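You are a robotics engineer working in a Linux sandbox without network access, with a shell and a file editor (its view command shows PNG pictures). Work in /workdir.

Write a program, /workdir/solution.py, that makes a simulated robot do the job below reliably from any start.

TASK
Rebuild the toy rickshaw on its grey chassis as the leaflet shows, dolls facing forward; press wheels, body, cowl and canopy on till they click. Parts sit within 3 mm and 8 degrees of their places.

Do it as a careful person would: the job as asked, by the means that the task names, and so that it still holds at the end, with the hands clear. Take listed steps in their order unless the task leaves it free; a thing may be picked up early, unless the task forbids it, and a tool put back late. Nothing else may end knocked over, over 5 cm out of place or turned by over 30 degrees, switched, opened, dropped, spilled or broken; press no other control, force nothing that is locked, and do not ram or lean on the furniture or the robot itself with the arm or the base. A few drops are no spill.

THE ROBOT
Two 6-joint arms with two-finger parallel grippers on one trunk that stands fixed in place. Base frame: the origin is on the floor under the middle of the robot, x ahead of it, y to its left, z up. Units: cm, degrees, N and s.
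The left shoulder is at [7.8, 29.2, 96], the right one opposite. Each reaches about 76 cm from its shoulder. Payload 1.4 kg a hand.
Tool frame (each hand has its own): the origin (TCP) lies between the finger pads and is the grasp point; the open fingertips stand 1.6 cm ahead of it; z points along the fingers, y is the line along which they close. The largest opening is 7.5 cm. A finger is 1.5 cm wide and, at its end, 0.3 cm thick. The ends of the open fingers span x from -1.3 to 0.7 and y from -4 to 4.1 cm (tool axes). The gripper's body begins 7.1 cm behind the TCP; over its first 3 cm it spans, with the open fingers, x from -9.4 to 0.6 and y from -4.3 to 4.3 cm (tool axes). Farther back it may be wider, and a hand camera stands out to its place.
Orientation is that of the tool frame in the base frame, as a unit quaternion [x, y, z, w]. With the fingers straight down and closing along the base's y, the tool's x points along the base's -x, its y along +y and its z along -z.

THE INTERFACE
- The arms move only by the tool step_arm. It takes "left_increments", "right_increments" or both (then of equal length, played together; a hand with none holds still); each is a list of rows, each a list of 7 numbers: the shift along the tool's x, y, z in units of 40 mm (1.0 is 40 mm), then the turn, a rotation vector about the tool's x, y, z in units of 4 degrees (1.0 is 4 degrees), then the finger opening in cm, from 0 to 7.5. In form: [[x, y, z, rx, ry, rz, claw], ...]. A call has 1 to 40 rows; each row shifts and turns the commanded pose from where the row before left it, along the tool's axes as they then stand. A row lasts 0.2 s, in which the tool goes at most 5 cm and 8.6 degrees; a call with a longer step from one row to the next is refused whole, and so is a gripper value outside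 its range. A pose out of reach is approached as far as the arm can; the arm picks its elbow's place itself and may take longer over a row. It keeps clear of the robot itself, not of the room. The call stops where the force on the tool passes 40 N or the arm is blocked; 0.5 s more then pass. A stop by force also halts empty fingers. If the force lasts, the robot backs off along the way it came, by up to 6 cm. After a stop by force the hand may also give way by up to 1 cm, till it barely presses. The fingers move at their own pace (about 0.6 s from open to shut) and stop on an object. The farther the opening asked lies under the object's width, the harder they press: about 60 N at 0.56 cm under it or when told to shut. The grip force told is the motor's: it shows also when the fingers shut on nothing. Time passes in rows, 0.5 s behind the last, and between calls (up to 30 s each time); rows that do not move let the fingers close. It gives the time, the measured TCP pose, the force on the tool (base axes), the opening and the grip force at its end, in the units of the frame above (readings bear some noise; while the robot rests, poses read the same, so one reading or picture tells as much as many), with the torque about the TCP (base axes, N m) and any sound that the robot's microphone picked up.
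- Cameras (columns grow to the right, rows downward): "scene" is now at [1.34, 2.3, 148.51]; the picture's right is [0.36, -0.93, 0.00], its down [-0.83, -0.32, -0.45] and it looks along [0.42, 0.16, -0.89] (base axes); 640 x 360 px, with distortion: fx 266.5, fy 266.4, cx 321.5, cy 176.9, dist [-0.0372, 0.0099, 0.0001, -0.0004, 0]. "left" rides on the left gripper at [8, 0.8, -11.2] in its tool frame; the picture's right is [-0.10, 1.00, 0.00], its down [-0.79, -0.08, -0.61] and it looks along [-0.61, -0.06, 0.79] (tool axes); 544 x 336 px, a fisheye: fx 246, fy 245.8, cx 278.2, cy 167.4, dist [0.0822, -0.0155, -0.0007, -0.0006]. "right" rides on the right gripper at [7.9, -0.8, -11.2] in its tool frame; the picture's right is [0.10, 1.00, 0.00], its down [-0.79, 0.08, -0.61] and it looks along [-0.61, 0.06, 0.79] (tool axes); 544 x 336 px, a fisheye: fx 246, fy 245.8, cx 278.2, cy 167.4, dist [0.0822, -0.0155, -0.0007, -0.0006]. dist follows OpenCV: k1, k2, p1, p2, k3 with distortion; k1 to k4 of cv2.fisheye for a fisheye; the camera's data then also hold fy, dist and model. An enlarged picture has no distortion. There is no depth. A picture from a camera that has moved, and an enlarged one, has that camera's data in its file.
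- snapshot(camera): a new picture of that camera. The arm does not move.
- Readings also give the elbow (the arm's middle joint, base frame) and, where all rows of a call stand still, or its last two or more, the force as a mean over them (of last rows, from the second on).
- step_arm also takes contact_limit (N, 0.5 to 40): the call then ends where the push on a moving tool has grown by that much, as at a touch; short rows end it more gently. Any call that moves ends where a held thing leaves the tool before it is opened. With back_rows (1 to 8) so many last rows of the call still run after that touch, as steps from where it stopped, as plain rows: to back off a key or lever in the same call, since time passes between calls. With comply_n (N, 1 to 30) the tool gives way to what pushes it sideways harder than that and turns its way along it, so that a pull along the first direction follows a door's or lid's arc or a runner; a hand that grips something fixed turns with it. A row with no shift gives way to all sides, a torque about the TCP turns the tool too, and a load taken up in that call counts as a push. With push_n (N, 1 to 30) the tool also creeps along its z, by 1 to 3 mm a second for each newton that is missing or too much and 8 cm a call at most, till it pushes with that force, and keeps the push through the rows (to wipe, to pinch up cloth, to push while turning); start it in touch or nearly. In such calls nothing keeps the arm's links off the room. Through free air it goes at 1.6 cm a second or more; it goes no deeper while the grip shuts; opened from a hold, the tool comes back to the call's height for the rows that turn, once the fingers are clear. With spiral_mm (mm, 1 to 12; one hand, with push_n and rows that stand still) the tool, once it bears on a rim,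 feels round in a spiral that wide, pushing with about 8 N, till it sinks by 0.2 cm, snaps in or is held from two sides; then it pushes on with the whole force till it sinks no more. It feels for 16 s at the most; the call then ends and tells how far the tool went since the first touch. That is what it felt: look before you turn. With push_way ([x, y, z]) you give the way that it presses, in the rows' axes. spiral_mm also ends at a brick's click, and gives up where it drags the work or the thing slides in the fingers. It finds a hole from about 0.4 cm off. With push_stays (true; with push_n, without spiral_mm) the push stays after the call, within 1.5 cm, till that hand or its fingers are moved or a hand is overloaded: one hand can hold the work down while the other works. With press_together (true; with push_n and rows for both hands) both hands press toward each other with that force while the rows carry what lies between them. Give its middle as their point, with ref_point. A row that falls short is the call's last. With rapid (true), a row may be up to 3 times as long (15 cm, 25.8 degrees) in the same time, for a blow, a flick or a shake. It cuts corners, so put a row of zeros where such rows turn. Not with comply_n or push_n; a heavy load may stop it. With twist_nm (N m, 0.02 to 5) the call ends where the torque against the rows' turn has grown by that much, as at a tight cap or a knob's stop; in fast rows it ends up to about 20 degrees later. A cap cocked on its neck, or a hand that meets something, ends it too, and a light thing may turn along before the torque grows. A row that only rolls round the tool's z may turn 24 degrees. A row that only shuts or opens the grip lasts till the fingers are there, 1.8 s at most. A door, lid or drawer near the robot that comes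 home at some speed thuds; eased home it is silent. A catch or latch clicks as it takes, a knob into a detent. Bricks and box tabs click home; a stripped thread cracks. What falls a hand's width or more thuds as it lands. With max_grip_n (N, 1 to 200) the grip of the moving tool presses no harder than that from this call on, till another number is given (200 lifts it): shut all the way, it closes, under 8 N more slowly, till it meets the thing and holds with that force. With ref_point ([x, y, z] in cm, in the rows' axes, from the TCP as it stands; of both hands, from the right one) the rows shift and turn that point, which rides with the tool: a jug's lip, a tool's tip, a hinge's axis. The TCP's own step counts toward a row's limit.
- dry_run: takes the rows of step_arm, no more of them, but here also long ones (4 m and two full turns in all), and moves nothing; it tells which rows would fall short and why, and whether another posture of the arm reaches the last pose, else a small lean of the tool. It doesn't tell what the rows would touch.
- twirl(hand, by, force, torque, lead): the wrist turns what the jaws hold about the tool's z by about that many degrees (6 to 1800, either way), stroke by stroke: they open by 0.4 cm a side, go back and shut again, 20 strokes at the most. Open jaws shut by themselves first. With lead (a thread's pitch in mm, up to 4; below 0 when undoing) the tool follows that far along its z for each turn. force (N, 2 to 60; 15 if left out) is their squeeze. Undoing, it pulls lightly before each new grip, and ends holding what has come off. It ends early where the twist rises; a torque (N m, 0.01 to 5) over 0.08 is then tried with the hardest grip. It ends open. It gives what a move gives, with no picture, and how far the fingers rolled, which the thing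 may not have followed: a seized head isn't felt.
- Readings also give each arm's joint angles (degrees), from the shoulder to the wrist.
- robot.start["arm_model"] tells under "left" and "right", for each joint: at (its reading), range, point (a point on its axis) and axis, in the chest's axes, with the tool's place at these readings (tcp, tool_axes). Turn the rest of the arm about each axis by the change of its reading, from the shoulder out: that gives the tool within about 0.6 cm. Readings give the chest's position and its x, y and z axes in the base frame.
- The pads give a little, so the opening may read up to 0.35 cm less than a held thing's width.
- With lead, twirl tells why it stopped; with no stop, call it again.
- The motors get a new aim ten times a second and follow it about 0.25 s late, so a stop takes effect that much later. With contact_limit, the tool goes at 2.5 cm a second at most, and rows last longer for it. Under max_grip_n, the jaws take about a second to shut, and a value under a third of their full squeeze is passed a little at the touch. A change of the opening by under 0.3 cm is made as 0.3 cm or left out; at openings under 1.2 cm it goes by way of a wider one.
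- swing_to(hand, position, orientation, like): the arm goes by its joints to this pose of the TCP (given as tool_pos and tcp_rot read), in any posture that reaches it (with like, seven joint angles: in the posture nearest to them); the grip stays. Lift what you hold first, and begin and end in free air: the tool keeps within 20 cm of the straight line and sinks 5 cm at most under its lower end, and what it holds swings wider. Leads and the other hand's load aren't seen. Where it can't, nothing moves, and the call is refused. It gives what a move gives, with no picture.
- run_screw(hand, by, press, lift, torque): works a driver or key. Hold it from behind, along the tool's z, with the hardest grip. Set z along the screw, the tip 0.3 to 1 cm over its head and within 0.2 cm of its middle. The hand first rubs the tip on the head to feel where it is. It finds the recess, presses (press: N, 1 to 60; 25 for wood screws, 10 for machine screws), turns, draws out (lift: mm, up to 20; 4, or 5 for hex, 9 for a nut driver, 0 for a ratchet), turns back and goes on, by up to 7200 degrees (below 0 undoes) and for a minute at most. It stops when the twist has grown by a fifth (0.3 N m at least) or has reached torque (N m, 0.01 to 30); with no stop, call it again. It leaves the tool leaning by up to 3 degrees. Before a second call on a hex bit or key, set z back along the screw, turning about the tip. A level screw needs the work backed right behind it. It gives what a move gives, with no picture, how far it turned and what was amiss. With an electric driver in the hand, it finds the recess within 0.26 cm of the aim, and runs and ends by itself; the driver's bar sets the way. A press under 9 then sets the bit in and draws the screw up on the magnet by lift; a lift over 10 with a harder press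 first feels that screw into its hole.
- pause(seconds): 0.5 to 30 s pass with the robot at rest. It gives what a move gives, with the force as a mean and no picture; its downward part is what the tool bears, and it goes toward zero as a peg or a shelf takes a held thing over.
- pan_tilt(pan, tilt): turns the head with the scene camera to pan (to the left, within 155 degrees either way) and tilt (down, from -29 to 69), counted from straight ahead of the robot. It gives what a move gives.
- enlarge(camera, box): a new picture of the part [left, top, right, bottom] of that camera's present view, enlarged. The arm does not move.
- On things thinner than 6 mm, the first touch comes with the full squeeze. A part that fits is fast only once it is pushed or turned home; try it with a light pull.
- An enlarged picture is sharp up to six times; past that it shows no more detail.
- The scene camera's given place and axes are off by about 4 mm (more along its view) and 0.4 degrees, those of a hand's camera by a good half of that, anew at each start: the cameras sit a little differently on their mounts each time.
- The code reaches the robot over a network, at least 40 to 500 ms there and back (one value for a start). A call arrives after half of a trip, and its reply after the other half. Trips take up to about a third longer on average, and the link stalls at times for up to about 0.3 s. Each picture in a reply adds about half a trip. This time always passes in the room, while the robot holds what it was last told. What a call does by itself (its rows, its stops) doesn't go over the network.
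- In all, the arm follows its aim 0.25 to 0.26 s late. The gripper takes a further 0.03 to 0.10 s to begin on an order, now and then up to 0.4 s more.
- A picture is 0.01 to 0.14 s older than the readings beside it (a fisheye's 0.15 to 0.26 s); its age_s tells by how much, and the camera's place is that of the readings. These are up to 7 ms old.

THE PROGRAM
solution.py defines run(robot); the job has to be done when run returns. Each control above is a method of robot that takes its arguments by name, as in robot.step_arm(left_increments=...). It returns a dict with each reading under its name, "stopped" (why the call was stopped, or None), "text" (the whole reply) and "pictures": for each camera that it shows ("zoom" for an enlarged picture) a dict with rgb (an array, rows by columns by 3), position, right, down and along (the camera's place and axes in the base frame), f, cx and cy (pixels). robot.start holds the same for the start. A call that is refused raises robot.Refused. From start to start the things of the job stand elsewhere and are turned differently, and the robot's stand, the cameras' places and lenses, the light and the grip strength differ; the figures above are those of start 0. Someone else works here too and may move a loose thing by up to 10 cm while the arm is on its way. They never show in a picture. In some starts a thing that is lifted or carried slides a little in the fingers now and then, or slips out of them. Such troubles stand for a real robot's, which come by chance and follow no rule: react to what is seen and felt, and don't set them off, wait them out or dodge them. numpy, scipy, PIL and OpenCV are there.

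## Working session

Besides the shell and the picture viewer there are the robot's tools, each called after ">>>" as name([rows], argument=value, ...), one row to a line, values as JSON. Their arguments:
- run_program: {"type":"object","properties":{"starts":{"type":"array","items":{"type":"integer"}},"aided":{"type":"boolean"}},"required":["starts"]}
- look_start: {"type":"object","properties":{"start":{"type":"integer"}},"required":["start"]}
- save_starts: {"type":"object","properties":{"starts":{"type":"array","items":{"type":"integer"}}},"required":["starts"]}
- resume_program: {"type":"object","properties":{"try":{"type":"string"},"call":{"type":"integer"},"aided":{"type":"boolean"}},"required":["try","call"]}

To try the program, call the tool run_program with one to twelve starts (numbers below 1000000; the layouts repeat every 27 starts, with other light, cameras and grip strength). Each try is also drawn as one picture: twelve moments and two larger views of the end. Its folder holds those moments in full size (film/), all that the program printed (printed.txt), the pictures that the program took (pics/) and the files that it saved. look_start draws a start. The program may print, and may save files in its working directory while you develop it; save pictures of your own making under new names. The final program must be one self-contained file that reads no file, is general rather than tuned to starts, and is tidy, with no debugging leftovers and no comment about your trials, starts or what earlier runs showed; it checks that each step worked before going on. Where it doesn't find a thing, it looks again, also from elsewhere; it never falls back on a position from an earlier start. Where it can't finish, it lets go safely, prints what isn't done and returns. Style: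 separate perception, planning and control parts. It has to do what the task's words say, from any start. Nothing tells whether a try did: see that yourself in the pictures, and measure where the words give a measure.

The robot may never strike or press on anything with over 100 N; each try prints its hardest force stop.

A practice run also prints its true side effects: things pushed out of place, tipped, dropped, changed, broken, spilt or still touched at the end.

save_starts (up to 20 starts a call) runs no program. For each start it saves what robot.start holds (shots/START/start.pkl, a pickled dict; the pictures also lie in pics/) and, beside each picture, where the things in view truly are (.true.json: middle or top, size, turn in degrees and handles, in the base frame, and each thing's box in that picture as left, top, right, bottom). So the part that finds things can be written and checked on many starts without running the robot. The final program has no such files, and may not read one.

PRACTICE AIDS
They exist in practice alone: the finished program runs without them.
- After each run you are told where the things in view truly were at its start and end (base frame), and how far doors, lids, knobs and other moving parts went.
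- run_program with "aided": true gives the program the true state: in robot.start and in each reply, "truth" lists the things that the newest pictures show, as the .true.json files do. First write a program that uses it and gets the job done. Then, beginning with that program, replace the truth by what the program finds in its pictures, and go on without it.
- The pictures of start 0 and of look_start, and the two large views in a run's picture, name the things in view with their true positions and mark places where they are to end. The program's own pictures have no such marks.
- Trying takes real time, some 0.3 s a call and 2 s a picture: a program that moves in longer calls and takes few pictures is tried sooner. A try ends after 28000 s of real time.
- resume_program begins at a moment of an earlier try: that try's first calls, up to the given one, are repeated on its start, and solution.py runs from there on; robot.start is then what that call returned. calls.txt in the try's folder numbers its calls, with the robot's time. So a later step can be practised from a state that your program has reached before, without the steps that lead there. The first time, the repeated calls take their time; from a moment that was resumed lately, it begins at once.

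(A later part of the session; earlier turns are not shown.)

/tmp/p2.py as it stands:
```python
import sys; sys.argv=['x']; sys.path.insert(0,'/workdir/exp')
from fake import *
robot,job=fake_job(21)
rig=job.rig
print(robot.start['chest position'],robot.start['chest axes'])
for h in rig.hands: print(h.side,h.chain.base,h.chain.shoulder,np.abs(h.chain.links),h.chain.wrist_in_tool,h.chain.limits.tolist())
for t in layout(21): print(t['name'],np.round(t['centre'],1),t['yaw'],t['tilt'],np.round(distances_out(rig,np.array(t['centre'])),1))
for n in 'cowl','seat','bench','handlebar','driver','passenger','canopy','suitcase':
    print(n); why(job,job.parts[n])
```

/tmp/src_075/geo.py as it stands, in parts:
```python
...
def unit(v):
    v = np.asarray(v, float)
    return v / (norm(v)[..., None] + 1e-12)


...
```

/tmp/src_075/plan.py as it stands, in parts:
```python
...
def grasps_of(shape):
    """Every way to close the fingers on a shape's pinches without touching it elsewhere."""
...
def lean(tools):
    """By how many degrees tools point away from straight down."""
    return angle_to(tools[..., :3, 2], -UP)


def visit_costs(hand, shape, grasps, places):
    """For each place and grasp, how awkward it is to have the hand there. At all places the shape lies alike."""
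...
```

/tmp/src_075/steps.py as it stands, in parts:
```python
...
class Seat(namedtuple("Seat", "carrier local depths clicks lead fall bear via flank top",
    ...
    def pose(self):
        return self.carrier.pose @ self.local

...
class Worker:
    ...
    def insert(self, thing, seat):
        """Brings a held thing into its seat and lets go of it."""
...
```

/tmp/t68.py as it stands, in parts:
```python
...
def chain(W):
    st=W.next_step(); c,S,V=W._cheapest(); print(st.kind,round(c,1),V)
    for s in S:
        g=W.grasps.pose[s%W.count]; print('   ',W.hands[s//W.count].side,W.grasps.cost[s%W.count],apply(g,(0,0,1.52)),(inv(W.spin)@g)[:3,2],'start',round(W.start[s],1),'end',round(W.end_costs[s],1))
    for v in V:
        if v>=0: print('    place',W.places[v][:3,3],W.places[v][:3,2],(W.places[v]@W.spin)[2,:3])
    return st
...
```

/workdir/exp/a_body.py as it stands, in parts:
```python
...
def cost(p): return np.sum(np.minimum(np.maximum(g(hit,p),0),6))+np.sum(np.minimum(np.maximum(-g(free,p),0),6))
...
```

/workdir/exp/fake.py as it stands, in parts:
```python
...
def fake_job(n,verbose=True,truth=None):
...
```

```bash
cd /workdir && cat src/steps.py | sed -n 1,330p
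```

```text
from collections import namedtuple
import numpy as np
from geo import *
from rig import *
from plan import *
from eyes import *

UNREAD_GIVE = 0.05  # cm by which two hands that push on each other yield for each newton, unknown to their motors
UNREAD_STRAIN = 0.08  # the share of a wrist's strain that bends it unknown to its motors
MOST_STRAIN = 10.8  # cm that a command may lie beyond the tool
YIELDING = 0.05  # cm by which a pressing hand gives way in one step for each newton from the side
NEAR_VIEWS, FAR_VIEWS = (18, 23, 29, 36, 44), (44, 38, 50, 30)  # cm from a camera to what it sees, the best first
NOSE_DOWN = turn("y", 2.1)  # how a part is held to be let go over its seat, so that its front hardly falls


class Seat(namedtuple("Seat", "carrier local depths clicks lead fall bear via flank top",
                      defaults=[False, 0, -1, 0, (), None, None])):
    """A part's place on another thing. It goes in along its own -z and may touch at the given depths before home.
    Down to the last of them it is led so far ahead along the carrier's x, to pass clear of what stands behind it.
    Where a push would shake other parts, it is let go when it has no more than so far to fall;
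    a part that would bounce is let go while the hand bears down on it by so far.
    Where the fit is too tight to be hit, it is edged in to the last depth by way of some poses,
    or it is let go there, nudged at its flank till it sinks in, and pressed on its top."""

    @property
    def pose(self):
        return self.carrier.pose @ self.local

    def above(self, height, aside=(0, 0), led=True):
        return self.carrier.pose @ shift(self.lead * led) @ self.local @ shift(*aside, height)

    def in_sight(self, thing):
        """The point and the radius of a picture that shows a part on its way in."""
        return apply(self.pose, thing.shape.middle * [1, 1, 0.5] + 0.5 * UP), max(thing.shape.reach + 1.5, 5)

    def offset(self, thing):
        """By how many cm and degrees a thing is off this place."""
        nearest = thing.shape.nearest_alike(self.pose, thing.pose)
        return norm(apply(nearest, thing.shape.middle) - thing.middle), angle_between(nearest, thing.pose)

    def spin(self, thing):
        """By how many degrees a thing is turned about this place's axis."""
        return wrap(heading((inv(self.pose) @ thing.pose)[:3, 0]), 360 / thing.shape.alike)

    def bears(self, thing):
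        """Whether a thing stands in this place, however it is turned about its axis."""
        upright = angle_to(self.pose[:3, 2], thing.pose[:3, 2]) < 5.5
        return thing.found and thing.parent is self.carrier and self.offset(thing)[0] < 0.24 and upright

    def holds(self, thing, degrees):
        return self.bears(thing) and self.offset(thing)[1] < degrees


class Worker:
    """What the hands can do with a thing."""

    def __init__(self, rig, eyes):
        self.rig, self.eyes = rig, eyes

    def go(self, hand, goal, still=0, together=False):
        """Moves a hand through the room. Unless they work together, the other one makes way if it has to."""
        width, room, mate = max(hand.width, hand.claw), Room(hand), self.rig.other(hand)
        arrived = arm_spheres(hand, goal, hand.solve(goal)[0], width, room.load)
        to_load = 9 if mate.load is None else mate.load.shape.gap(mate.load.pose, arrived, 9)
        hindered = min(gap_between(arrived, room.mate), to_load) < self.rig.berth - 0.5
        for berth in (self.rig.berth, 9):
            route = Room(hand).route(goal, width, berth) if together or not hindered else None
            if route is None and not together:
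                self.make_way(mate, arrived)
                route = Room(hand).route(goal, width, berth)
            route = route or Room(hand).route(goal, width, 3)
            if route is None:
                self.get_free(hand)
                route = Room(hand).route(goal, width, 1.5, 0.6)
            if route is None:
                raise Trouble(f"the {hand.side} hand has no free way")
            if not hand.move(*route, cm=3 if hand.load else 4, still=still):
                return
        self.rig.disturbed = True
        raise Trouble(f"the {hand.side} hand was stopped on its way")

    def get_free(self, hand):
        """Eases a hand out of a tight place."""
        way = Room(hand).way_out(hand.width)
        if way:
            hand.move(*way, cm=1)

    def make_way(self, hand, spheres):
        self.get_free(hand)
        outward = np.sign(hand.chain.base[1]) * hand.chain.signs[0]
        room = Room(hand)
        goals = [hand.chain.pose(room.raised(hand.joints + [outward * swing, 0, 0, 0, 0, 0], height))
                 for swing in (15, 30, 45) for height in (1, 6, 14)]
        for goal in [*(goals if hand.load else []), self.parking(hand), *goals]:
            own = arm_spheres(hand, goal, hand.solve(goal)[0], hand.width, room.load)
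            if gap_between(own, spheres) > self.rig.berth and room.gaps(goal, hand.width, room.load) > 1.5:
                route = room.route(goal, hand.width) or room.route(goal, hand.width, 3)
                if route:
                    hand.move(*route)
                    return

    def parking(self, hand):
        x, y, _ = hand.chain.base
        return shift(x + 20, y + 5 * np.sign(y), self.rig.level + 24) @ turn("y", 180)

    def view(self, hand, point, wish, distances=NEAR_VIEWS, keep_off=None):
        """Brings a hand's camera to where it sees a point, clear also of some spheres; tells whether it could."""
        room, later = Room(hand), Room(hand)
        if keep_off is not None:
            later.mate = np.vstack([later.mate, keep_off])
        for berth in (self.rig.berth, 3.5):
            for goal, _ in zip(viewpoints(hand, point, wish, distances, later, berth), range(4)):
                route = room.route(goal, max(hand.width, hand.claw), berth)
                if route and not hand.move(*route, still=3):
                    return True
        return False

    def watch(self, hand, tools, point, points, screens):
        """Has the other hand look at a point from across the sight of one that is to work there at some poses,
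        and so that screens hide few of some points."""
        own = unit((point - apply(tools[0], hand.camera.local[:3, 3])) * [1, 1, 0])
        working = np.vstack(arm_spheres(hand, tools, hand.solve(tools)[0], hand.width + SPARE, hand.load_spheres()))

        def wish(sights):
            return 5 * ((sights @ own) ** 2 + sights[:, 2] ** 2) + 6 * hidden(points, sights, screens)

        self.view(self.rig.other(hand), point, wish, keep_off=working)

    def rise(self, hand, height=11):
        """Lifts a hand that is down among the things."""
        room = Room(hand)
        lack = height - room.heights(hand.tool.pose, hand.width)
        if lack > 1:
            route = room.route(hand.chain.pose(room.raised(hand.joints, lack)), hand.width, 1.5)
            hand.move(*(route or [hand.tool.pose]))

    def back_off(self, hand, distance=3.5):
        hand.move(hand.tool.pose @ shift(z=-distance), cm=1.5, still=3)

    def hover(self, thing, step):
        """The grasp, drawn back till the fingers are well clear of the thing."""
        backs = step.grasp @ pose(np.outer(-np.arange(3, 8.0), UP))
        clear = thing.shape.gap(np.eye(4), hand_spheres(backs, step.hand.claw)) > 1.2
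        return backs[np.argmax(clear) if clear.any() else -1]

    def neighbours(self, thing, within):
        return [other for other in self.rig.things if other.found and other is not thing and not other.holder
                and other.shape.reach < 10 and norm(other.middle - thing.middle) < within]

    def take(self, thing, step):
        hand = step.hand
        thing.failures.append((hand, step.grasp))
        hand.claw = min(7.5, step.width + 2.4)
        self.go(hand, thing.pose @ self.hover(thing, step), still=3)
        radius = max(thing.shape.reach + 1.5, 5)
        seen = self.eyes.measure(hand, [thing, *self.neighbours(thing, radius + 1)], radius=radius)[0]
        if seen is False:
            thing.failures.pop()
            thing.found = False
            raise Trouble(f"the {thing.name} is not where it was")
        goal = thing.pose @ step.grasp
        blocked = Room(hand, thing.members).gaps(goal, step.width + TIGHT, table=False) < -0.1
        if blocked or not seen or hand.solve(goal)[1] < 1:
            return
        self.close_in(thing, step)
        thing.attach(hand.tool)
        thing.loosen(spread((0.08, 0.12, 0.05), 2, step.grasp))
        self.know_pinch(thing, step)
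        thing.failures.pop()
        hand.move(shift(z=2.5) @ hand.tool.pose, cm=1.2, still=3)
        self.check_hold(thing)

    def close_in(self, thing, step):
        """From hovering to a grip that has the width of the pinch."""
        hand = step.hand
        hand.claw = opening = Room(hand, thing.members, alone=True).opening(thing.pose @ step.grasp, step.width)
        hand.move(thing.pose @ step.grasp @ shift(z=-2), cm=2, still=3, contact_limit=10)
        self.eyes.measure(hand, [thing])
        goal = thing.pose @ step.grasp
        hand.creep(goal, 0.1, 5)
        if hand.miss(goal) < 0.35:
            hand.grip(0)
            hand.gripped = hand.width
            if abs(hand.width + PAD_GIVE - step.width) < 0.22:
                return
            hand.grip(opening)
        self.back_off(hand, 4.5)
        thing.loosen(spread(0.4, 6, pose(thing.shape.middle)))
        thing.found = bool(thing.holder) or len(thing.failures) % 2 == 1
        raise Trouble(f"the {thing.name} was not gripped as planned")

    def know_pinch(self, thing, step):
        """The pads have centred the thing between them and turned it square."""
        now = inv(thing.local)
        miss = pose_twist(inv(step.grasp) @ now)
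        square = step.grasp @ twist_pose(miss * [1, 0, 1, 0, 1, 0])
        if thing.shape.round:
            axial = pose(square[:3, 3], frame_along(UP, square[:3, 1]))
            self.rig.belief.tell(step.hand.tool, thing, inv(square) @ axial, (1, 0.04, 1), (1, 20, 20), axial)
        else:
            self.rig.belief.tell(step.hand.tool, thing, np.eye(4), (1, 0.04, 1), (1, 20, 1.5), square)

    def check_hold(self, thing):
        """Measures a thing in the hand; if it can't be made out there, it is put down to be sought anew."""
        picture = thing.holder.picture(thing.middle, thing.shape.reach + 1.5)
        seen = self.eyes.take_in(picture, thing.holder, thing)
        if seen is None:
            thing.loosen(thing.play(0.3, 6))
        elif not seen and not self.eyes.find_swung(picture, thing):
            self.let_down(thing)
            raise Trouble(f"the {thing.name} was not held as it should be")

    def let_down(self, thing):
        """Lowers a thing over a free spot till it touches, however it is held, and lets go of it."""
        hand, heights = thing.holder, np.arange(2 * thing.shape.reach + 1, 0.2, -0.4)
        spot = dropping_spot(hand, thing)
        if spot is None:
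            raise Trouble(f"there is no room for the {thing.name}")
        self.go(hand, shift(z=heights[0]) @ spot, still=3)
        for height in heights[1:]:
            if not hand.creep(shift(z=height) @ spot, 0.25, 2):
                break
        thing.attach(self.rig.table)
        thing.found = False
        hand.grip(hand.width + 1.5)
        self.back_off(hand, 6)

    def put(self, thing, step):
        hand = step.hand
        self.go(hand, shift(z=2.5) @ step.place @ inv(thing.local), still=3)
        self.may_have_slid(thing)
        self.check_hold(thing)
        goal = step.place @ inv(thing.local)
        if not hand.creep(shift(z=0.4) @ goal, 0.2, 2) and hand.miss(goal) > 0.65:
            hand.move(shift(z=4) @ hand.tool.pose, cm=1.5)
            self.rig.disturbed = True
            raise Trouble(f"something lies where the {thing.name} was to be put")
        free = hand.force
        for _ in range(6):
            aim = hand.aim
            self.rig.drive({hand: hand.steps_to_aim(shift(z=-0.15) @ aim)})
            if (hand.force - free)[2] > 2:
                break
        self.release(thing, self.rig.table, aim)
        thing.loosen(spread((0.1, 0.1, 0.05), 2, thing.upright_frame()))
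        if self.eyes.measure(hand, [thing])[0] is False:
            thing.found = False
            raise Trouble(f"the {thing.name} is not where it was put")

    def may_have_slid(self, thing):
        thing.loosen(thing.play(0.06, 1.5))

    def release(self, thing, onto, aim):
        hand = thing.holder
        self.rig.drive({hand: hand.steps_to_aim(aim)})
        thing.attach(onto)
        hand.grip(Room(hand, thing.members, alone=True).opening(hand.tool.pose, hand.width + PAD_GIVE))
        self.back_off(hand)

    def hand_over(self, thing, step):
        giver, taker = thing.holder, step.hand
        self.go(giver, step.place @ inv(thing.local), still=1)
        self.may_have_slid(thing)
        self.check_hold(thing)
        taker.claw = min(7.5, step.width + 2.0)
        thing.failures.append((taker, step.grasp))
        self.go(taker, thing.pose @ self.hover(thing, step), still=3, together=True)
        for hand in (taker, giver):
            self.eyes.measure(hand, [thing, self.rig.other(hand).tool], radius=thing.shape.reach + 3)
        self.close_in(thing, step)
        thing.failures.pop()
        thing.attach(taker.tool)
        giver.grip(giver.width + 0.8)
        self.back_off(giver, 4.5)
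        thing.loosen(spread(0.1, 2.5, step.grasp))
        self.check_hold(thing)

    def bring(self, thing, purpose):
        """Gets a thing into a hand, held as a purpose needs it. Grasps that lead round in circles count as failed."""
        for count in range(12):
            if not thing.found:
                raise Trouble(f"the {thing.name} is not found")
            hands = [hand for hand in self.rig.hands if hand.load in (None, thing)]
            step = Ways(self.rig, thing, purpose, hands).next_step()
            if step is None:
                break
            if step.kind == "keep":
                return step.hand
            {"take": self.take, "put": self.put, "pass": self.hand_over}[step.kind](thing, step)
            if step.kind == "put":
                thing.failures += [(step.hand, step.grasp)] * (count // 2)
        return None

    def lay(self, thing, choices):
        """Puts a thing down at the best of some places; tells whether there was a way.
        Each choice holds places at which the thing lies alike, and their costs."""
        places = np.concatenate([places for places, _ in choices])

        def costs(hand, grasps):
            return np.vstack([visit_costs(hand, thing.shape, grasps, some) + extra[:, None] for some, extra in choices])

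        hand = self.bring(thing, lambda hand, grasps: costs(hand, grasps).min(0))
        if hand:
            held = present_grasp(thing)
            widths = held.width.repeat(len(places))
            left = Room(hand, alone=True).crowding(costs(hand, held)[:, 0], places @ held.pose, widths)
            if np.isfinite(left.min()):
                self.put(thing, Step("put", hand, held.pose[0], held.width[0], places[left.argmin()]))
                return True
        return False

    def set_aside(self, thing):
        """Puts a thing down on a free spot away from where it is, in whichever steady way it can, and best upright."""
        choices = []
        for rest, steadiness in thing.shape.rests:
            places, costs = free_places(self.rig, thing, rest @ inv(thing.free_spin())) if steadiness >= 8 else ([], [])
            if len(places):
                near = norm(apply(places, thing.shape.middle) - thing.middle) < 12
                choices.append((places, costs + 6 * near + penalty(steadiness, 18, 8) + 3 * (rest[2, 2] < 0.9)))
        if not (choices and self.lay(thing, choices)):
            raise Trouble(f"the {thing.name} can't be put aside")

    def hindrance(self, thing, purpose):
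        """A thing in a hand, or a loose one nearby, without which there would be a way."""
        for hand in self.rig.hands:
            if hand.load not in (None, thing):
                return hand.load
        for other in sorted(self.neighbours(thing, 16), key=lambda other: norm(other.middle - thing.middle)):
            loose = other.parent is self.rig.table or isinstance(thing.parent, Thing)
            if loose and other.members == [other] and other.shape.pinches:
```

```bash
cd /workdir && cat src/rig.py; python /tmp/p2.py 2>&1 | cut -c1-220 | head -14
```

```text
import itertools
import numpy as np
from geo import *
from kin import *
from belief import *
from parts import *
from plan import moved, GROUND

USUAL_TABLE_HEIGHT = 74.0  # only a first guess; the table is measured
ROW_UNITS = np.repeat([4, np.radians(4)], 3)


class Trouble(Exception):
    """A step did not go as it should."""


class Thing(Frame):
    """Something with a shape that lies on the table, sits on another thing or is in a hand."""

    def __init__(self, rig, name, shape):
        super().__init__(rig.belief, None, np.eye(4), 0, 0)
        self.rig, self.name, self.shape = rig, name, shape
        self.found, self.sure, self.failures = False, True, []
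        rig.things.append(self)

    @property
    def middle(self):
        return apply(self.pose, self.shape.middle)

    @property
    def surface(self):
        """A few points on it."""
        return apply(self.pose, self.shape.skin[::8, :3])

    @property
    def holder(self):
        """The hand that carries it, if any."""
        if isinstance(self.parent, Thing):
            return self.parent.holder
        return next((hand for hand in self.rig.hands if hand.tool is self.parent), None)

    @property
    def members(self):
        """The thing and all that sits on it."""
        return [self, *(m for thing in self.rig.things if thing.parent is self and thing.found for m in thing.members)]

    def upright_frame(self):
        """A frame at its middle with the room's axes, in its own frame."""
        return inv(self.pose) @ pose(self.middle)

    def play(self, cm, degrees):
        """The covariance of a slide by about so much, between the pads or on what it stands on."""
        if isinstance(self.parent, Wrist):
            return spread((cm, cm / 5, cm), (degrees / 4, degrees, degrees / 4), inv(self.local))
        return spread((cm, cm, cm / 4), (degrees / 4, degrees / 4, degrees), self.upright_frame())

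    def free_spin(self):
        """The turn of a round thing about its axis that lines its x-z plane up with how it lies or is held."""
        if not self.shape.round or not (self.holder or abs(self.pose[2, 2]) < 0.7):
            return np.eye(4)
        return turn("z", heading(self.local[1]) - 90 if self.holder else heading(self.pose[2]))

    def misses(self, hand, grasps):
        """What it costs that grasps like these have failed before."""
        return sum((4.0 * (angle_between(grasps, failed) < 20) * (norm((grasps - failed)[:, :3, 3]) < 1.2)
                    for who, failed in self.failures if who is hand), np.zeros(len(grasps)))


class Hand:
    """One arm with its gripper and camera. Poses given to it are true poses, as far as the belief knows them."""

    def __init__(self, rig, side):
        self.rig, self.side, start = rig, side, rig.reply
        self.chain, self.lens = Chain(start, side), Picture(start["pictures"][side])
        self.tool = Wrist(rig.belief, self.chain, *self.reading())
        self.mount = inv(self.tool.read) @ self.lens.pose
        self.camera = Frame(rig.belief, self.tool, self.mount, 0.25, 0.3)
        self.aim, self.claw, self.gripped = self.tool.read, min(7.5, self.width), 0.0
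        self.tool.shape = gripper(round(self.width, 2))

    def reading(self):
        reply = self.rig.reply
        read = pose(reply[self.side + "_tool_pos"], Rotation.from_quat(reply[self.side + "_tcp_rot"]).as_matrix())
        return read, np.array(reply[self.side + "_joint angles"])[JOINTS]

    @property
    def width(self):
        return self.rig.reply[self.side + "_width"]

    @property
    def force(self):
        return np.array(self.rig.reply[self.side + "_contact_force"])

    @property
    def joints(self):
        """The true joint angles."""
        return self.tool.true_joints

    @property
    def load(self):
        return next((thing for thing in self.rig.things if thing.parent is self.tool), None)

    def load_spheres(self):
        if self.load is None:
            return None
        return np.vstack([moved(inv(self.tool.pose) @ member.pose, member.shape.skin) for member in self.load.members])

    def solve(self, goal):
        """The true joint angles of a pose, and how far the motors are from their ends there."""
        joints = self.chain.inverse(goal)
        return joints, self.chain.leeway(joints - np.degrees(self.tool.errors[:6]))

    def steps(self, poses, cm=4.0, degrees=8.0):
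        """Steps that lead through poses by no more than so much each."""
        way = [self.tool.read, *map(self.tool.as_read, poses)]
        marks = np.cumsum([0] + [max(norm((b - a)[:3, 3]) / cm, angle_between(a, b) / degrees, 1e-6)
                                 for a, b in zip(way, way[1:])])
        stops = np.interp(np.linspace(0, marks[-1], int(np.ceil(marks[-1])) + 1), marks, np.arange(len(way)))
        legs = np.minimum(stops.astype(int), len(way) - 2)
        way = [blend(way[leg], way[leg + 1], stop - leg) for leg, stop in zip(legs, stops)]
        return [pose_twist(inv(a) @ b) for a, b in zip(way, way[1:])]

    def steps_to_aim(self, aim, cm=1.0):
        """Steps that bring the commanded pose to `aim`, wherever the tool is."""
        count = int(max(norm((aim - self.aim)[:3, 3]) / cm, angle_between(aim, self.aim) / 6)) + 1
        way = [blend(self.aim, aim, s) for s in np.linspace(0, 1, count + 1)]
        return [pose_twist(inv(a) @ b) for a, b in zip(way, way[1:])]

    def move(self, *poses, cm=4.0, degrees=8.0, still=0, **options):
        return self.rig.drive({self: self.steps(poses, cm, degrees)}, still, **options)

    def miss(self, goal):
        return apart(goal, self.tool.pose)

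    def creep(self, goal, within, tries=4):
        """Moves up to a pose till the readings say that the tool is there; tells whether nothing was in the way."""
        free = self.force
        for _ in range(tries):
            if self.miss(goal) < within:
                break
            slack = inv(self.tool.read) @ self.aim
            stopped = self.move(goal, cm=1, degrees=4, still=2, contact_limit=8)
            if stopped or abs(self.force - free)[2] > 3.2 or norm(self.force - free) > 7:
                self.rig.drive({self: self.steps_to_aim(self.tool.read @ slack)})
                return False
        return self.miss(goal) < 0.3

    def grip(self, width):
        self.claw = min(width, 7.5)
        self.rig.drive({self: []}, 1)

    def rest(self):
        """Waits till the arm is still; stretched out, it swings on after a move."""
        for _ in range(5):
            before = self.tool.read
            self.rig.call("pause", seconds=0.5)
            if apart(before, self.tool.read) < 0.05:
                break

    def picture(self, point=None, radius=None):
        """A picture taken at rest: the whole view, or what lies within `radius` of a point, enlarged."""
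        if self.joints[2] < 48:
            self.rest()
        if point is None:
            return Picture(self.rig.call("snapshot", camera=self.side)["pictures"][self.side])
        local = apply(inv(self.camera.pose), point)
        half = np.clip(1.05 * self.lens.focal[0] * np.arctan(radius / norm(local)), 45, 167)
        middle = np.clip(self.lens.pixels(local), half, self.lens.size - half)
        box = [int(v) for v in (*(middle - half), *(middle + half))]
        return Picture(self.rig.call("enlarge", camera=self.side, box=box)["pictures"]["zoom"])


class Rig:
    """The robot, and what is believed about it and the things."""

    def __init__(self, robot):
        self.robot, self.reply, self.belief, self.things = robot, robot.start, Belief(), []
        self.hands = [Hand(self, side) for side in ("left", "right")]
        self.table = Frame(self.belief, None, shift(z=USUAL_TABLE_HEIGHT), (0, 0, 1.5), 0)
        self.ground = np.minimum(GROUND[..., 0] - 32, 52 - np.abs(GROUND[..., 1]))
        self.site, self.disturbed, self.fences = None, False, [(UNSEEN, self.table.pose)]
        self.clicks = self.pops = 0  # how often parts were heard to go on and to come off
        self.cramps = 0  # how often the robot has lately found its arms too near each other

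    def other(self, hand):
        return self.hands[hand is self.hands[0]]

    @property
    def level(self):
        return self.table.pose[2, 3]

    @property
    def berth(self):
        """How far the arms keep apart where they can."""
        return min(5.5 + self.cramps, 8.5)

    @property
    def scenery(self):
        free = [thing for thing in self.things if thing.found and not isinstance(thing.parent, Thing)]
        return [*(member for thing in free for member in thing.members), *(hand.tool for hand in self.hands)]

    def call(self, control, ways=(), **arguments):
        """Uses a control and takes in its readings; `ways` are the hands with the poses that they are to pass."""
        try:
            reply = getattr(self.robot, control)(**arguments)
        except self.robot.Refused as refusal:
            raise Trouble(f"{control} was refused: {refusal}")
        cramped = ("meet the other arm" in reply["text"]
                   or any(not np.any(span) for key, span in reply.items() if "allow a turn" in key))
        stopped = reply.get("stopped") or cramped or "out of reach" in reply["text"]
        self.reply = {**self.reply, **reply, "stopped": stopped}
        self.cramps += cramped
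        heard = str(reply.get("heard"))
        self.clicks += "snap" in heard or "click" in heard
        self.pops += "pop" in heard
        for hand in self.hands if "left_tool_pos" in reply else ():
            hand.tool.moved_to(*hand.reading(), () if stopped else dict(ways).get(hand, ()))
            hand.tool.shape = gripper(round(hand.width, 2))
        return self.reply

    def drive(self, moves, still=0, **options):
        """Plays the steps of one hand or of both together, then some still rows. Tells why it stopped, if it did."""
        count, stopped = max(map(len, moves.values())) + still, None
        moves = {hand: np.vstack([*steps, np.zeros((count - len(steps), 6))]) for hand, steps in moves.items()}
        for start in range(0, count, 40):
            rows, shifts = {}, {}
            for hand, steps in moves.items():
                steps = steps[start:start + 40]
                rows[hand.side + "_increments"] = [[*row, float(hand.claw)] for row in (steps / ROW_UNITS).tolist()]
                shifts[hand] = np.array(list(itertools.accumulate(map(twist_pose, steps), np.matmul)))
            ways = [(hand, hand.tool.read @ shifts[hand]) for hand in moves]
            stopped = self.call("step_arm", ways, **rows, **options)["stopped"]
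            for hand in moves:
                hand.aim = hand.tool.read if stopped else hand.aim @ shifts[hand][-1]
            self._mind_loads(moves, stopped)
            if stopped:
                break
        return stopped

    def _mind_loads(self, moving, stopped):
        """Notes what has slipped out of a hand."""
        for hand in self.hands:
            thing = hand.load
            left = hand in moving and len(moving) == 1 and "left the tool" in str(stopped)
            if thing and hand.claw == 0 and (left or hand.width < max(hand.gripped - 0.9, hand.gripped / 2)):
                thing.attach(self.table)
                thing.found = False
                raise Trouble(f"the {thing.name} slipped out of the {hand.side} hand")
[-0.01, 0.01, 96.01] [[1.0, -0.0004, 0.0], [0.0004, 1.0, 0.0], [0.0, 0.0, 1.0]]
left [ 6.   30.01 91.92] (1.9958405118740372+96.01j) [26.4  25.22  7.4 ] [ -4.4    0.   -16.63] [[-148.0, 173.0], [-88.0, 118.0], [2.0, 133.0], [-88.0, 88.0], [2.0, 178.0], [-118.0, 118.0]]
right [  5.98 -29.99  91.92] (2.0003249451263865+96.01j) [26.4  25.22  7.41] [ -4.4    0.   -16.62] [[-148.0, 173.0], [-88.0, 118.0], [2.0, 133.0], [-88.0, 88.0], [2.0, 178.0], [-118.0, 118.0]]
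rickshaw chassis [52.6 20.8 75. ] -176.0 0 [47.5 68.9]
rear bench [68.6 42.5 76.4] -95.0 0 [63.8 95.8]
passenger doll [67.9 34.5 76.4] -95.0 0 [62.1 89.4]
driver seat [57.7 -0.4 76. ] -90.0 0 [60.  59.6]
driver doll [66.8 -8.2 76.4] 97.0 0 [71.8 64.6]
handlebar [76.4 -6.1 75.3] -145.0 0 [79.1 74.4]
toy suitcase [ 55.4 -20.7  75.2] -117.0 0 [70.8 50.3]
rickshaw wheel [59.8 54.9 74.9] -95.0 0 [ 59.3 100.5]
rickshaw wheel [59.1 47.9 74.9] -95.0 0 [56.  94.3]
rickshaw wheel [58.4 41.  74.9] -95.0 0 [53.5 88.2]
rickshaw wheel [57.8 34.  74.9] -95.0 0 [52.  82.3]
```

```bash
cd /workdir && sed -n 330,372p src/steps.py; cat > /tmp/p3.py <<'EOF'
import sys; sys.argv=['x']; sys.path.insert(0,'/workdir/exp')
from fake import *
import copy
robot,job=fake_job(21)
rig=job.rig; h=rig.hands[1]
def test(name,pinches):
    th=job.parts[name]
    for p in pinches:
        s=copy.copy(th.shape); s.pinches=[p]
        G=grasps_of.__wrapped__(s)
        if not len(G.pose): print(name,p,'none'); continue
        out=unit((th.middle-h.chain.base)*[1,1,0])
        best=None
        for d in np.arange(-4,4.1,0.25):
            c=visit_costs(h,s,G,(pose(d*out)@th.pose)[None])[0]+G.cost
            if np.isfinite(c).any(): i=c.argmin(); best=(d,int(np.isfinite(c).sum()),round(float(lean(th.pose@G.pose[i]))),G.cost[i],(th.pose@G.pose[i])[:3,0])
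        print(name,np.round(p[0],2),np.round(p[1],2) if not isinstance(p[1],str) else p[1],p[2],'->',best)
test('cowl',[((-0.3,y,z),'x',w,0) for y,z,w in ((0,2.3,2.4),(-1.2,2.3,2.4),(-1.2,2.45,2.4),(-2.0,2.0,2.59),(-2.1,2.5,2.4))]+[((-0.2,0,2.3),'y',5,0),((3,0,1.55),'y',3.18,0)])
test('handlebar',[((0,y,1.51),(np.cos(a),0,np.sin(a)),0.62,0) for y in (-1.4,0,1.4) for a in np.radians([30,45,60,75,105,120,135,150])])
EOF
time python /tmp/p3.py 2>&1 | cut -c1-200
```

```text
            if loose and other.members == [other] and other.shape.pinches:
                other.found = False
                step = Ways(self.rig, thing, purpose, self.rig.hands).next_step()
                other.found = True
                if step:
                    return other
        return None

    def fetch(self, thing, purpose):
        """Like `bring`, but what hinders is first put aside if there is no other way."""
        for _ in range(3):
            hand = self.bring(thing, purpose)
            hindrance = None if hand else self.hindrance(thing, purpose)
            if hindrance is None:
                break
            mounted = isinstance(hindrance.parent, Thing)
            self.set_aside(hindrance)
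            if mounted:
                raise Trouble(f"the {hindrance.name} had to come off to free the {thing.name}")
        if hand is None:
            if thing.holder:
                self.let_down(thing)
            thing.found = False
            raise Trouble(f"no grasp of the {thing.name} will do")
        return hand

    def look_at_seat(self, hand, thing, seat):
        """Measures a part at its seat with both cameras; tells whether one saw it, and what carries it is there."""
        carriers = self.carriers(seat)
        seen = [self.eyes.measure(who, [*carriers, thing], *seat.in_sight(thing))
                for who in (hand, self.rig.other(hand))]
        missed = [carrier for carrier, own, other in zip(carriers, *seen) if own is other is False]
        for carrier in set(missed) & set(carriers[1:]):
            carrier.found = False
        return any(each[-1] for each in seen) and not missed

    @staticmethod
    def carriers(seat):
        carrier = seat.carrier
        return [carrier.parent, carrier] if isinstance(carrier.parent, Thing) else [carrier]

    def line_up(self, thing, seat, aim):
        """From hovering over its seat, brings a thing to just short of its last touch, guided by both cameras.
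cowl [-0.3  0.   2.3] x 2.4 -> (np.float64(-0.25), 2, 54, np.float64(2.0), array([-0.59, -0.  , -0.81]))
cowl [-0.3 -1.2  2.3] x 2.4 -> (np.float64(0.75), 2, 54, np.float64(2.0), array([-0.59, -0.  , -0.81]))
cowl [-0.3  -1.2   2.45] x 2.4 -> (np.float64(0.75), 2, 54, np.float64(2.0), array([-0.59, -0.  , -0.81]))
cowl [-0.3 -2.   2. ] x 2.59 -> (np.float64(1.5), 1, 54, np.float64(5.0), array([-0.59, -0.  , -0.81]))
cowl [-0.3 -2.1  2.5] x 2.4 -> (np.float64(-1.5), 1, 45, np.float64(5.0), array([-0.71, -0.  , -0.71]))
cowl [-0.2  0.   2.3] y 5 -> None
cowl [3.   0.   1.55] y 3.18 -> None
handlebar [ 0.   -1.4   1.51] [0.87 0.   0.5 ] 0.62 -> None
handlebar [ 0.   -1.4   1.51] [0.71 0.   0.71] 0.62 -> None
handlebar [ 0.   -1.4   1.51] [0.5  0.   0.87] 0.62 -> None
handlebar [ 0.   -1.4   1.51] [0.26 0.   0.97] 0.62 -> None
handlebar [ 0.   -1.4   1.51] [-0.26  0.    0.97] 0.62 -> None
handlebar [ 0.   -1.4   1.51] [-0.5   0.    0.87] 0.62 -> None
handlebar [ 0.   -1.4   1.51] [-0.71  0.    0.71] 0.62 -> None
handlebar [ 0.   -1.4   1.51] [-0.87  0.    0.5 ] 0.62 -> None
handlebar [0.   0.   1.51] [0.87 0.   0.5 ] 0.62 -> None
handlebar ((0, 0, 1.51), (np.float64(0.7071067811865476), 0, np.float64(0.7071067811865475)), 0.62, 0) none
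handlebar ((0, 0, 1.51), (np.float64(0.5000000000000001), 0, np.float64(0.8660254037844386)), 0.62, 0) none
handlebar ((0, 0, 1.51), (np.float64(0.25881904510252074), 0, np.float64(0.9659258262890683)), 0.62, 0) none
handlebar ((0, 0, 1.51), (np.float64(-0.25881904510252085), 0, np.float64(0.9659258262890683)), 0.62, 0) none
handlebar ((0, 0, 1.51), (np.float64(-0.4999999999999998), 0, np.float64(0.8660254037844387)), 0.62, 0) none
handlebar ((0, 0, 1.51), (np.float64(-0.7071067811865475), 0, np.float64(0.7071067811865476)), 0.62, 0) none
handlebar [0.   0.   1.51] [-0.87  0.    0.5 ] 0.62 -> None
handlebar [0.   1.4  1.51] [0.87 0.   0.5 ] 0.62 -> None
handlebar [0.   1.4  1.51] [0.71 0.   0.71] 0.62 -> None
handlebar [0.   1.4  1.51] [0.5  0.   0.87] 0.62 -> None
handlebar [0.   1.4  1.51] [0.26 0.   0.97] 0.62 -> None
handlebar [0.   1.4  1.51] [-0.26  0.    0.97] 0.62 -> None
handlebar [0.   1.4  1.51] [-0.5   0.    0.87] 0.62 -> None
handlebar [0.   1.4  1.51] [-0.71  0.    0.71] 0.62 -> None
handlebar [0.   1.4  1.51] [-0.87  0.    0.5 ] 0.62 -> None
real	0m4.808s
user	0m8.191s
sys	0m0.096s
```

```bash
cd /workdir && cat runs/071_start21/printed.txt | head -30; ls runs | tail -30; python exp/pc.py 073_21 2 700 41 48; cat exp/harness.py | head -120
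```

```text
Trying to mount wheel 3: the hands can't meet
Trying to mount the cowl: no grasp of the cowl will do
Trying to mount the cowl: no grasp of the cowl will do
Trying to mount the cowl: no grasp of the cowl will do
Trying to mount the cowl: no grasp of the cowl will do
Trying to mount the cowl: no grasp of the cowl will do
Trying to mount the cowl: no grasp of the cowl will do
Trying to mount the cowl: no grasp of the cowl will do
Not done: mount the cowl, mount the seat, mount the bench, mount the handlebar, mount the driver, mount the passenger, mount the canopy, mount the suitcase
064_start96
065_start96
066_start96
067_start87
067_start88
067_start89
067_start90
067_start91
067_start93
068_start87
069_start108
069_start109
069_start110
069_start92
069_start94
069_start97
070_start97
071_start17
071_start18
071_start19
071_start20
071_start21
073_start17
073_start21
074_start17
075_start22
075_start23
075_start24
075_start25
075_start26
2 211 211
"""dev only: logging, checkpoints and truth-based stand-ins around the job"""
import sys,pickle,os,time,re,traceback
os.environ['OMP_NUM_THREADS']='1'; os.environ['OPENBLAS_NUM_THREADS']='1'
sys.path.insert(0,'/workdir/src'); sys.path.insert(0,'/workdir/exp')
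import job as J, eyes as E, steps as S, rig as R
from job import *
from fake import inform,layout,NAMES,true_pose
np.set_printoptions(precision=2,suppress=True,linewidth=200)
F={}; NOW={'cap':1e9}
def say(*a):
    if 'log' not in F: F['log']=open('log.txt','a')
    print(*a,file=F['log'],flush=True)
def tw(t): x=pose_twist(t); return np.r_[x[:3],np.degrees(x[3:])]
def start_no(): return int(re.search(r'start(\d+)',os.getcwd())[1])
def N(): return NOW['robot'].n
class Enough(BaseException): pass
class Counting:
    def __init__(s,robot,n=0): s.r=robot; s.start=robot.start; s.n=n; s.Refused=robot.Refused; s.truth=None; NOW['robot']=s
    def __getattr__(s,k):
        if k.startswith('__'): raise AttributeError(k)
        def f(**a):
            if s.n>=NOW['cap']: raise Enough()
            r=recorded(s.n+1,k) if s.n<NOW.get('upto',0) else getattr(s.r,k)(**a); s.n+=1; s.last=r
            if r.get('pictures'):
                s.truth=r.get('truth'); seen=NOW.setdefault('seen',{})
                for t in s.truth or []:
                    for key in [q for q in seen if q[0]==t['name'] and ('wheel' not in q[0] or norm(np.subtract(q[1],t['centre']))<2)]: del seen[key]
                    seen[t['name'],tuple(t['centre'])]=t
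            with open('raw.pkl','ab') as g: pickle.dump((s.n,k,a,{x:v for x,v in r.items() if x not in('pictures','truth','arm_model')}),g)
            if 'out of reach' in r.get('text',''): say('   SHORT',s.n,r['text'][r['text'].index('out of reach'):][:200].split('\n')[0])
            if r.get('stopped'): say('   STOP',s.n,r['stopped'][:150])
            if any(not np.any(v) for q,v in r.items() if 'allow a turn' in q): say('   SHORT',s.n,'cramped')
            if k=='pause': say('   PAUSE',s.n)
            if r.get('heard'): say('   SOUND',s.n,r['heard'])
            return r
        return f
def recorded(n,k):
    import json,glob,cv2
    R=NOW['raws']; assert R[n][0]==k,(n,k,R[n][0]); r=dict(R[n][2])
    if k in('enlarge','snapshot'):
        order=[q for q in sorted(R) if R[q][0] in('enlarge','snapshot')]
        f=[f for f in sorted(glob.glob(NOW['from']+'/pics/*.png'),key=lambda f:int(f.split('/')[-1].split('_')[0])) if not f.split('/')[-1].startswith('000')]
        f=f[len(f)-len(order):][order.index(n)]; d=json.load(open(f[:-3]+'json')); d['rgb']=cv2.imread(f)[...,::-1].copy()
        r['pictures']={'zoom' if k=='enlarge' else R[n][1]['camera']:d}
    return r
def truth_of(th):
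    T=[t for t in NOW['robot'].truth or [] if NAMES.get(t['name'])==th.name]
    return min(T,key=lambda t:norm(t['centre']-th.middle)) if T else None
def name_of(rig,th): return getattr(th,'name',None) or 'tool_'+[h.side for h in rig.hands if h.tool is th][0]
def wrapm(cls,k,before=None,after=None):
    g=getattr(cls,k)
    def f(self,*a,**kw):
        if before: before(self,*a,**kw)
        r=g(self,*a,**kw)
        if after: after(self,r,*a,**kw)
        return r
    setattr(cls,k,f)
HOMES=dict(seat=(8.89,0,2.8),bench=(1.9,0,4.12),handlebar=(11.11,0,4.35),driver=(8.89,0,5.23),passenger=(2.28,0,5.44),canopy=(6.33,0,7.1),suitcase=(4.58,0,10.31))
def true_offsets():
    T={NAMES.get(t['name']):t for t in NOW['robot'].truth or []}; c=T.get('chassis')
    if not c or c['tilt']>10: return ''
    M=inv(true_pose(c,CHASSIS)); out=[]
    for n,home in HOMES.items():
        if n in T:
            e=apply(M,np.array(T[n]['centre']))-home; y=wrap(T[n]['yaw']-c['yaw'],360/PARTS[n].alike)
            if norm(e)<8: out.append(n[:3]+(f' {e.round(1)}' if norm(e)>.19 else '')+f' y{y:.0f}'+(f" t{T[n]['tilt']:.0f}" if T[n]['tilt']>1 else ''))
    return ' '.join(out)
def note(rig,hand,things,pic):
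    v=inv(hand.camera.pose)
    d=dict(n=pic.n,side=hand.side,camera=hand.camera.pose,things=[rig.scenery.index(t) for t in things if t in rig.scenery],placed=[(name_of(rig,t),v@t.pose) for t in rig.scenery],widths={h.side:h.width for h in rig.hands},merged=[(t.name,l) for t,l in NOW['job'].pieces.items()],truth=NOW['robot'].truth,guess=NOW.pop('guess',None))
    with open('views.pkl','ab') as f: pickle.dump(d,f)
def instrument():
    fit0=Eyes.fit
    def fit(self,*a,**k): r=fit0(self,*a,**k); NOW.setdefault('fits',[]).append(r); return r
    Eyes.fit=fit
    take0=Eyes.take_in
    def take_in(self,picture,hand,th,*a,**k):
        NOW['fits']=[]; m=pose(th.shape.middle); before=inv(hand.camera.pose)@th.pose@m
        NOW.setdefault('guess',{})[name_of(self.rig,th)]=(before@inv(m),self.rig.belief.doubt(hand.camera,th))
        r=take0(self,picture,hand,th,*a,**k); fs=NOW['fits']
        say(f'    see {N()} {hand.side[0]} {name_of(self.rig,th)}','' if r else 'hidden' if r is None else 'MISSED','ag',*[f'{f.agreement:.2f}' for f in fs],f'ext {fs[0].extent:.0f} sur {fs[0].surprise:.1f}' if fs else '',tw(inv(before)@inv(hand.camera.pose)@th.pose@m))
        return r
    Eyes.take_in=take_in
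    for k in('take','put','hand_over'):
        wrapm(Worker,k,before=lambda s,th,st,k=k:say(' ',k,N(),th.name,st.hand.side,'w',round(st.width,2),'at',apply(st.grasp,(0,0,1.52)),'z',st.grasp[:3,2],'x',st.grasp[:3,0],'' if st.place is None else st.place[:3,3]))
    wrapm(Hand,'grip',after=lambda h,r,w,**k:say('    grip',N(),h.side,round(w,2),'->',h.width,h.rig.reply[h.side+'_gripper_force'],h.force))
    wrapm(Worker,'view',after=lambda s,r,h,*a,**k:say('    view',N(),h.side,r,h.camera.pose[:3,3]))
    wrapm(Hand,'creep',after=lambda h,r,goal,*a,**k:r or say('    BLOCKED',N(),h.side,tw(inv(goal)@h.tool.pose),h.force))
    def pushing(s,h,g,seat,*a): NOW['push']=(h,g,seat,h.force); say('    push',N(),h.load and h.load.name,'off',tw(inv(seat.pose)@h.tool.pose@inv(g)))
    wrapm(Worker,'push_home',before=pushing,after=lambda s,r,th,seat,*a:(NOW.pop('push'),say('    pushed',N(),r)))
    def drove(rig,r,*a,**k):
        if 'push' in NOW:
            h,g,seat,f0=NOW['push']
            say('      ',N(),tw(inv(seat.pose)@h.tool.pose@inv(g)),'F',(h.force-f0)@seat.pose[:3,:3])
    wrapm(Rig,'drive',after=drove)
    wrapm(Job,'merge',before=lambda s,th,seat:s.merged.append((th.name,seat.local)))
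    def settled(s,th,seat):
        a,b=truth_of(th),truth_of(s.chassis); say('  SEATED',N(),th.name,'seen',tw(inv(seat.pose)@th.pose),'truth',a and (a['centre'],a['yaw'],a['tilt']),b and (b['centre'],b['yaw'],b['tilt']),
          'rel',apply(inv(true_pose(b,CHASSIS)),true_pose(a,th.shape)[:3,3]) if a and b and b['tilt']<3 else '')
    wrapm(Job,'merge',before=settled)
    cs=Job.check_seat
    def check_seats(s,*ths,**k):
        try: return cs(s,*ths,**k)
        finally:
            say('  SEATS',N(),*[f"{n[:3]} {'LOST ' if not p.found else ''}{s.seat_of(n).offset(p)[0]:.2f}/{s.seat_of(n).offset(p)[1]:.0f}" for n,p in s.parts.items() if n!='chassis' and p in s.rig.things and isinstance(p.parent,Thing)],'TRUE',true_offsets())
    Job.check_seat=check_seats
    v0=Eyes.verify
    def verify(s,views,th,play):
        NOW['fits']=[]; log=NOW['vfits']=[]; r=v0(s,views,th,play); say('    verify',N(),th.name,'MISSED' if r is False else r,*[f'{f.agreement:.2f}/{f.extent:.0f}' for f in log[:2*len(views)]]); return r
    Eyes.verify=verify
    wrapm(Eyes,'fit',after=lambda s,r,*a,**k:NOW.setdefault('vfits',[]).append(r))
    wrapm(Eyes,'take_in',before=lambda *a:len(NOW.get('vfits',[]))>50 and NOW['vfits'].clear(),after=lambda s,r,pic,hand,th:note(s.rig,hand,[th],pic))
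    wrapm(Eyes,'find_moved',after=lambda s,r,v,th,*a:say('    MOVED',N(),th.name,r,tw(inv(NOW['job'].chassis.pose)@th.pose@pose(th.shape.middle)),true_offsets()))
    wrapm(Eyes,'rate',after=lambda s,r,*a:say('    rate',N(),r))
    wrapm(Worker,'look_at_seat',after=lambda s,r,h,th,seat:th.name=='handlebar' and not th.holder and say('    BAR',N(),r,round(seat.spin(th),1),'tip',apply(inv(seat.pose)@h.tool.pose,FINGERTIP),true_offsets()))
    wrapm(Worker,'look_at_seat',after=lambda s,r,h,th,seat:th.name=='canopy' and say('    CANOPY',N(),tw(inv(seat.pose)@th.pose),true_offsets()))
    for k in('let_down','get_free','make_way'): wrapm(Worker,k,before=lambda s,x,*a,k=k:say('   ',k,N(),getattr(x,'side',None) or x.name))
    hp=Hand.picture
    def picture(h,*a): r=hp(h,*a); r.n=N(); return r
    Hand.picture=picture
```

```bash
cd /workdir && grep -n "def frame_along" -A8 src/geo.py; grep -n "def direction" -A5 src/*.py; sed -n 120,200p exp/harness.py; grep -n "def rests" -B2 -A32 src/shapes.py
```

```text
79:def frame_along(z, y):
80-    """Axes with this z, and with y as near to the given direction as can be."""
81-    z = unit(z)
82-    x = unit(np.cross(y, z))
83-    return np.stack([x, np.cross(z, x), np.broadcast_to(z, x.shape)], -1)
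84-
85-
86-def heading(v):
87-    return np.degrees(np.arctan2(v[..., 1], v[..., 0]))
src/geo.py:17:def direction(axis):
src/geo.py-18-    return np.eye(3)["xyz".index(axis)] if isinstance(axis, str) else unit(axis)
src/geo.py-19-
src/geo.py-20-
src/geo.py-21-def skew(v):
src/geo.py-22-    return (v @ SKEW).reshape(*np.shape(v), 3)
    Hand.picture=picture
    def attempt(s,label,*a): save(s,label.replace(' ','_'))
    wrapm(Job,'attempt',before=attempt)
    import scout as C
    wrapm(C.Finder,'__init__',after=lambda s,r,eyes,hand,p:(say('  LOOK',N(),hand.side,p,'cpu',round(time.process_time())),NOW.update(finder=s,look=(N(),NOW['robot'].truth))))
    wrapm(C.Finder,'go_through',after=lambda s,r:say('   lost',*[t.name for t in s.rig.things if not t.found],'level',round(s.rig.level,2)) or keep(s))
    def keep(s):
        v=inv(s.hand.camera.pose)
        with open('looks.pkl','ab') as f: pickle.dump(dict(n=NOW['look'][0],truth=NOW['look'][1],camera=s.hand.camera.pose,table=v@s.rig.table.pose,placed=[(name_of(s.rig,t),v@t.pose) for t in s.rig.scenery]),f)
    wrapm(C.Finder,'enter',after=lambda s,r,th,*a:say('    FOUND',N(),th.name,th.middle,'z',th.pose[:3,2]))
    wrapm(C.Finder,'recognise',before=lambda s,th,*a:NOW.update(sought=th.name))
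    wrapm(C.Overview,'traces',after=lambda s,r,sh,*a:say('    trace','tray' if sh is TRAY else 'leaflet',*[f'{m:.2f}' for m,_ in r]))
    import spot as P
    bf=P.best_fit
    def best_fit(*a): r=bf(*a); NOW['proofs'].append(r); return r
    P.best_fit=best_fit
    wrapm(C.Overview,'proof',before=lambda *a:NOW.update(proofs=[]),after=lambda s,r,pic,sh,g,*a:say('    proof',N(),NOW['sought'],('OK' if r.sure else 'UNSURE') if r else 'no',*[f'{100*m:.0f}/{100*f.agreement:.0f}' for (m,_),f in zip(g,NOW['proofs'])],f"ext {NOW['proofs'][0].extent/sh.reach:.1f}",hit(g[0][1],sh,pic)))
    def hit(t,sh,pic):
        p=apply(NOW['finder'].hand.camera.pose@t,sh.middle)
        return 'TRUE' if any(NAMES.get(x['name'])==NOW['sought'] and norm(p-x['centre'])<3.5 for x in NOW.get('seen',{}).values()) else p.round()
    wrapm(C.Scout,'search',after=lambda s,r,*a:compare(s.rig))
    wrapm(C.Scout,'rummage',after=lambda s,r,v,ths:ths and say('  RUMMAGE',N(),*[f"{t.name} {(apply(t.local,t.shape.middle)-HOMES[t.name]).round(1)} t{angle_to(t.local[:3,2],UP):.0f}" if t.found else t.name+' none' for t in ths],'| true',true_offsets()))
    wrapm(C.Scout,'face',after=lambda s,r,*a:compare(s.rig))
    bd=C.bounds
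    def bounds(rig,points,brinks): say('  BRINKS',*[f'{apply(b,(0,10-b[1,3],0))[0]:.1f}/{heading(b[:3,0]):.1f}' for b in brinks]); return bd(rig,points,brinks)
    C.bounds=bounds
    J.print=lambda *a:say('PRINT',N(),*a)
def compare(rig):
    pairs=[]
    for th in rig.things:
        T=[t for t in NOW.get('seen',{}).values() if NAMES.get(t['name'])==th.name or th.name in('tray','leaflet') and th.name in t['name']]
        if th.found and T and not th.holder: pairs.append((th,min(T,key=lambda t:norm(t['centre']-th.middle))))
    good=[(apply(th.pose,PARTS.get(th.name,th.shape).middle),np.array(t['centre'])) for th,t in pairs if th.shape.pinches]
    if len(good)<3: return
    a,b=np.array(good).transpose(1,0,2); w=np.ones(len(a))
    for _ in range(8):
        ca,cb=np.average(a,0,w),np.average(b,0,w); ang=np.angle(np.sum(w*((b-cb)@[1,1j,0])*np.conj((a-ca)@[1,1j,0])),deg=True); M=pose(cb)@turn('z',ang)@pose(-ca); w=1/(.1+norm(apply(M,a)-b))**2
    out=[]
    for th,t in pairs:
        P=M@th.pose; e=apply(P,PARTS.get(th.name,th.shape).middle)-t['centre']; y=wrap(heading(P[:3,0])-t['yaw']-90*(th.name=='leaflet'),360/(th.shape.alike or 360000)); tl=angle_to(P[:3,2],UP)-t['tilt']
        if t['tilt']>60: y=0
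        if th.name=='leaflet': e[2]=0
        if norm(e)>.45 or abs(y)>2.5 or abs(tl)>2: out.append(f'{th.name} {e.round(1)} y{y:.0f} t{tl:.0f};')
    say('  COMPARE',N(),'map',(cb-ca).round(1),round(ang,1),*out,'LOST',*[t.name for t in rig.things if not t.found])
def survey_only(robot):
    import cv2; cv2.setNumThreads(1)
    instrument(); job=NOW['job']=Job(Counting(robot)); job.merged=[]
    try:
        job.look_around(); save(job,'surveyed')
        for n in('driver','passenger'): job.scout.face(job.parts[n])
    except Exception: say(traceback.format_exc())
    say('END',N(),job.rig.reply['clock'],round(time.process_time()))
def save(job,tag):
    r=job.rig.robot; job.rig.robot=None; job.n=r.n; reply=job.rig.reply; job.rig.reply={k:v for k,v in reply.items() if k!='pictures'}
    pickle.dump(job,open(f'state_{r.n}.pkl','wb')); job.rig.robot=r; job.rig.reply=reply; say('CHECKPOINT',tag,'call',r.n,'clock',reply['clock'],'cpu',round(time.process_time()))
def shape_of(name,merged=()):
    sh={**PARTS,'wheel':WHEEL,'white':TRAY,'cream':TRAY,'tray':TRAY,'leaflet':LEAFLET,'block':BLOCK}[name]
    if name=='chassis':
        for n,local in merged: sh=sh.joined([(shape_of(n),local)])
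    return sh
def restore(robot,path):
    job=pickle.load(open(path,'rb')); job.rig.robot=Counting(robot,job.n); NOW['job']=job
    job.rig.__dict__.setdefault('cramps',0)
    for h in job.rig.hands: h.tool.__dict__.setdefault('lag',0.)
    job.rig.__dict__.setdefault('pops',0); job.__dict__.setdefault('meetings',[])
    if 'pieces' not in job.__dict__:
        W=[w for w in job.wheels if w not in job.rig.things]; job.pieces={(W.pop() if n=='wheel' else job.parts[n]):l for n,l in job.merged}
    job.seated=job.seated if isinstance(job.seated,dict) else dict.fromkeys(job.seated,False)
    job.merged=[(t.name,l) for t,l in job.pieces.items()]
    for t in [*job.rig.things,*job.pieces]: t.shape=shape_of(t.name,job.merged)
    return job
def cheat():
    def survey(self):
        inform(NOW['job'],layout(start_no()%27))
    def find(self,th):
        rig=self.rig; W=NOW['job'].worker
        for h in sorted(rig.hands,key=lambda h:h.load is not None):
            W.view(h,th.middle*[1,1,0]+rig.level*UP,lambda s:3*(1+s[:,2]),(30,36)); h.picture(); t=truth_of(th)
            if t:
                say('  CHEAT find',t); th.place(rig.table,inv(rig.table.pose)@true_pose(t,PARTS.get(th.name,WHEEL)),spread(.3,4)); th.found=True; return
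        raise Trouble('not found')
180-
181-    @functools.cached_property
182:    def rests(self):
183-        """The poses in which it can lie over the origin on the plane z = 0, each with its steadiness."""
184-        sides = [(1, 0, 0), (-1, 0, 0)] if self.round else ConvexHull(self.corners).equations[:, :3]
185-        rated, found = [(self.steadiness(down), down) for down in map(unit, [-UP, UP, *sides])], []
186-        for steadiness, down in sorted(rated, key=lambda entry: -entry[0]):
187-            lying = self.round and down[2] == 0
188-            if (steadiness > 2.5 or lying) and all(angle_to(down, -t[2, :3]) > 12 for t, _ in found):
189-                t = pose(axes=frame_along(-down, (0, 1, 0) if abs(down[1]) < 0.8 else UP).T)
190-                rest = shift(*-apply(t, self.middle)[:2], (self.corners @ down).max()) @ t
191-                found.append((rest, max(steadiness, 8 * lying)))
192-        return found
```

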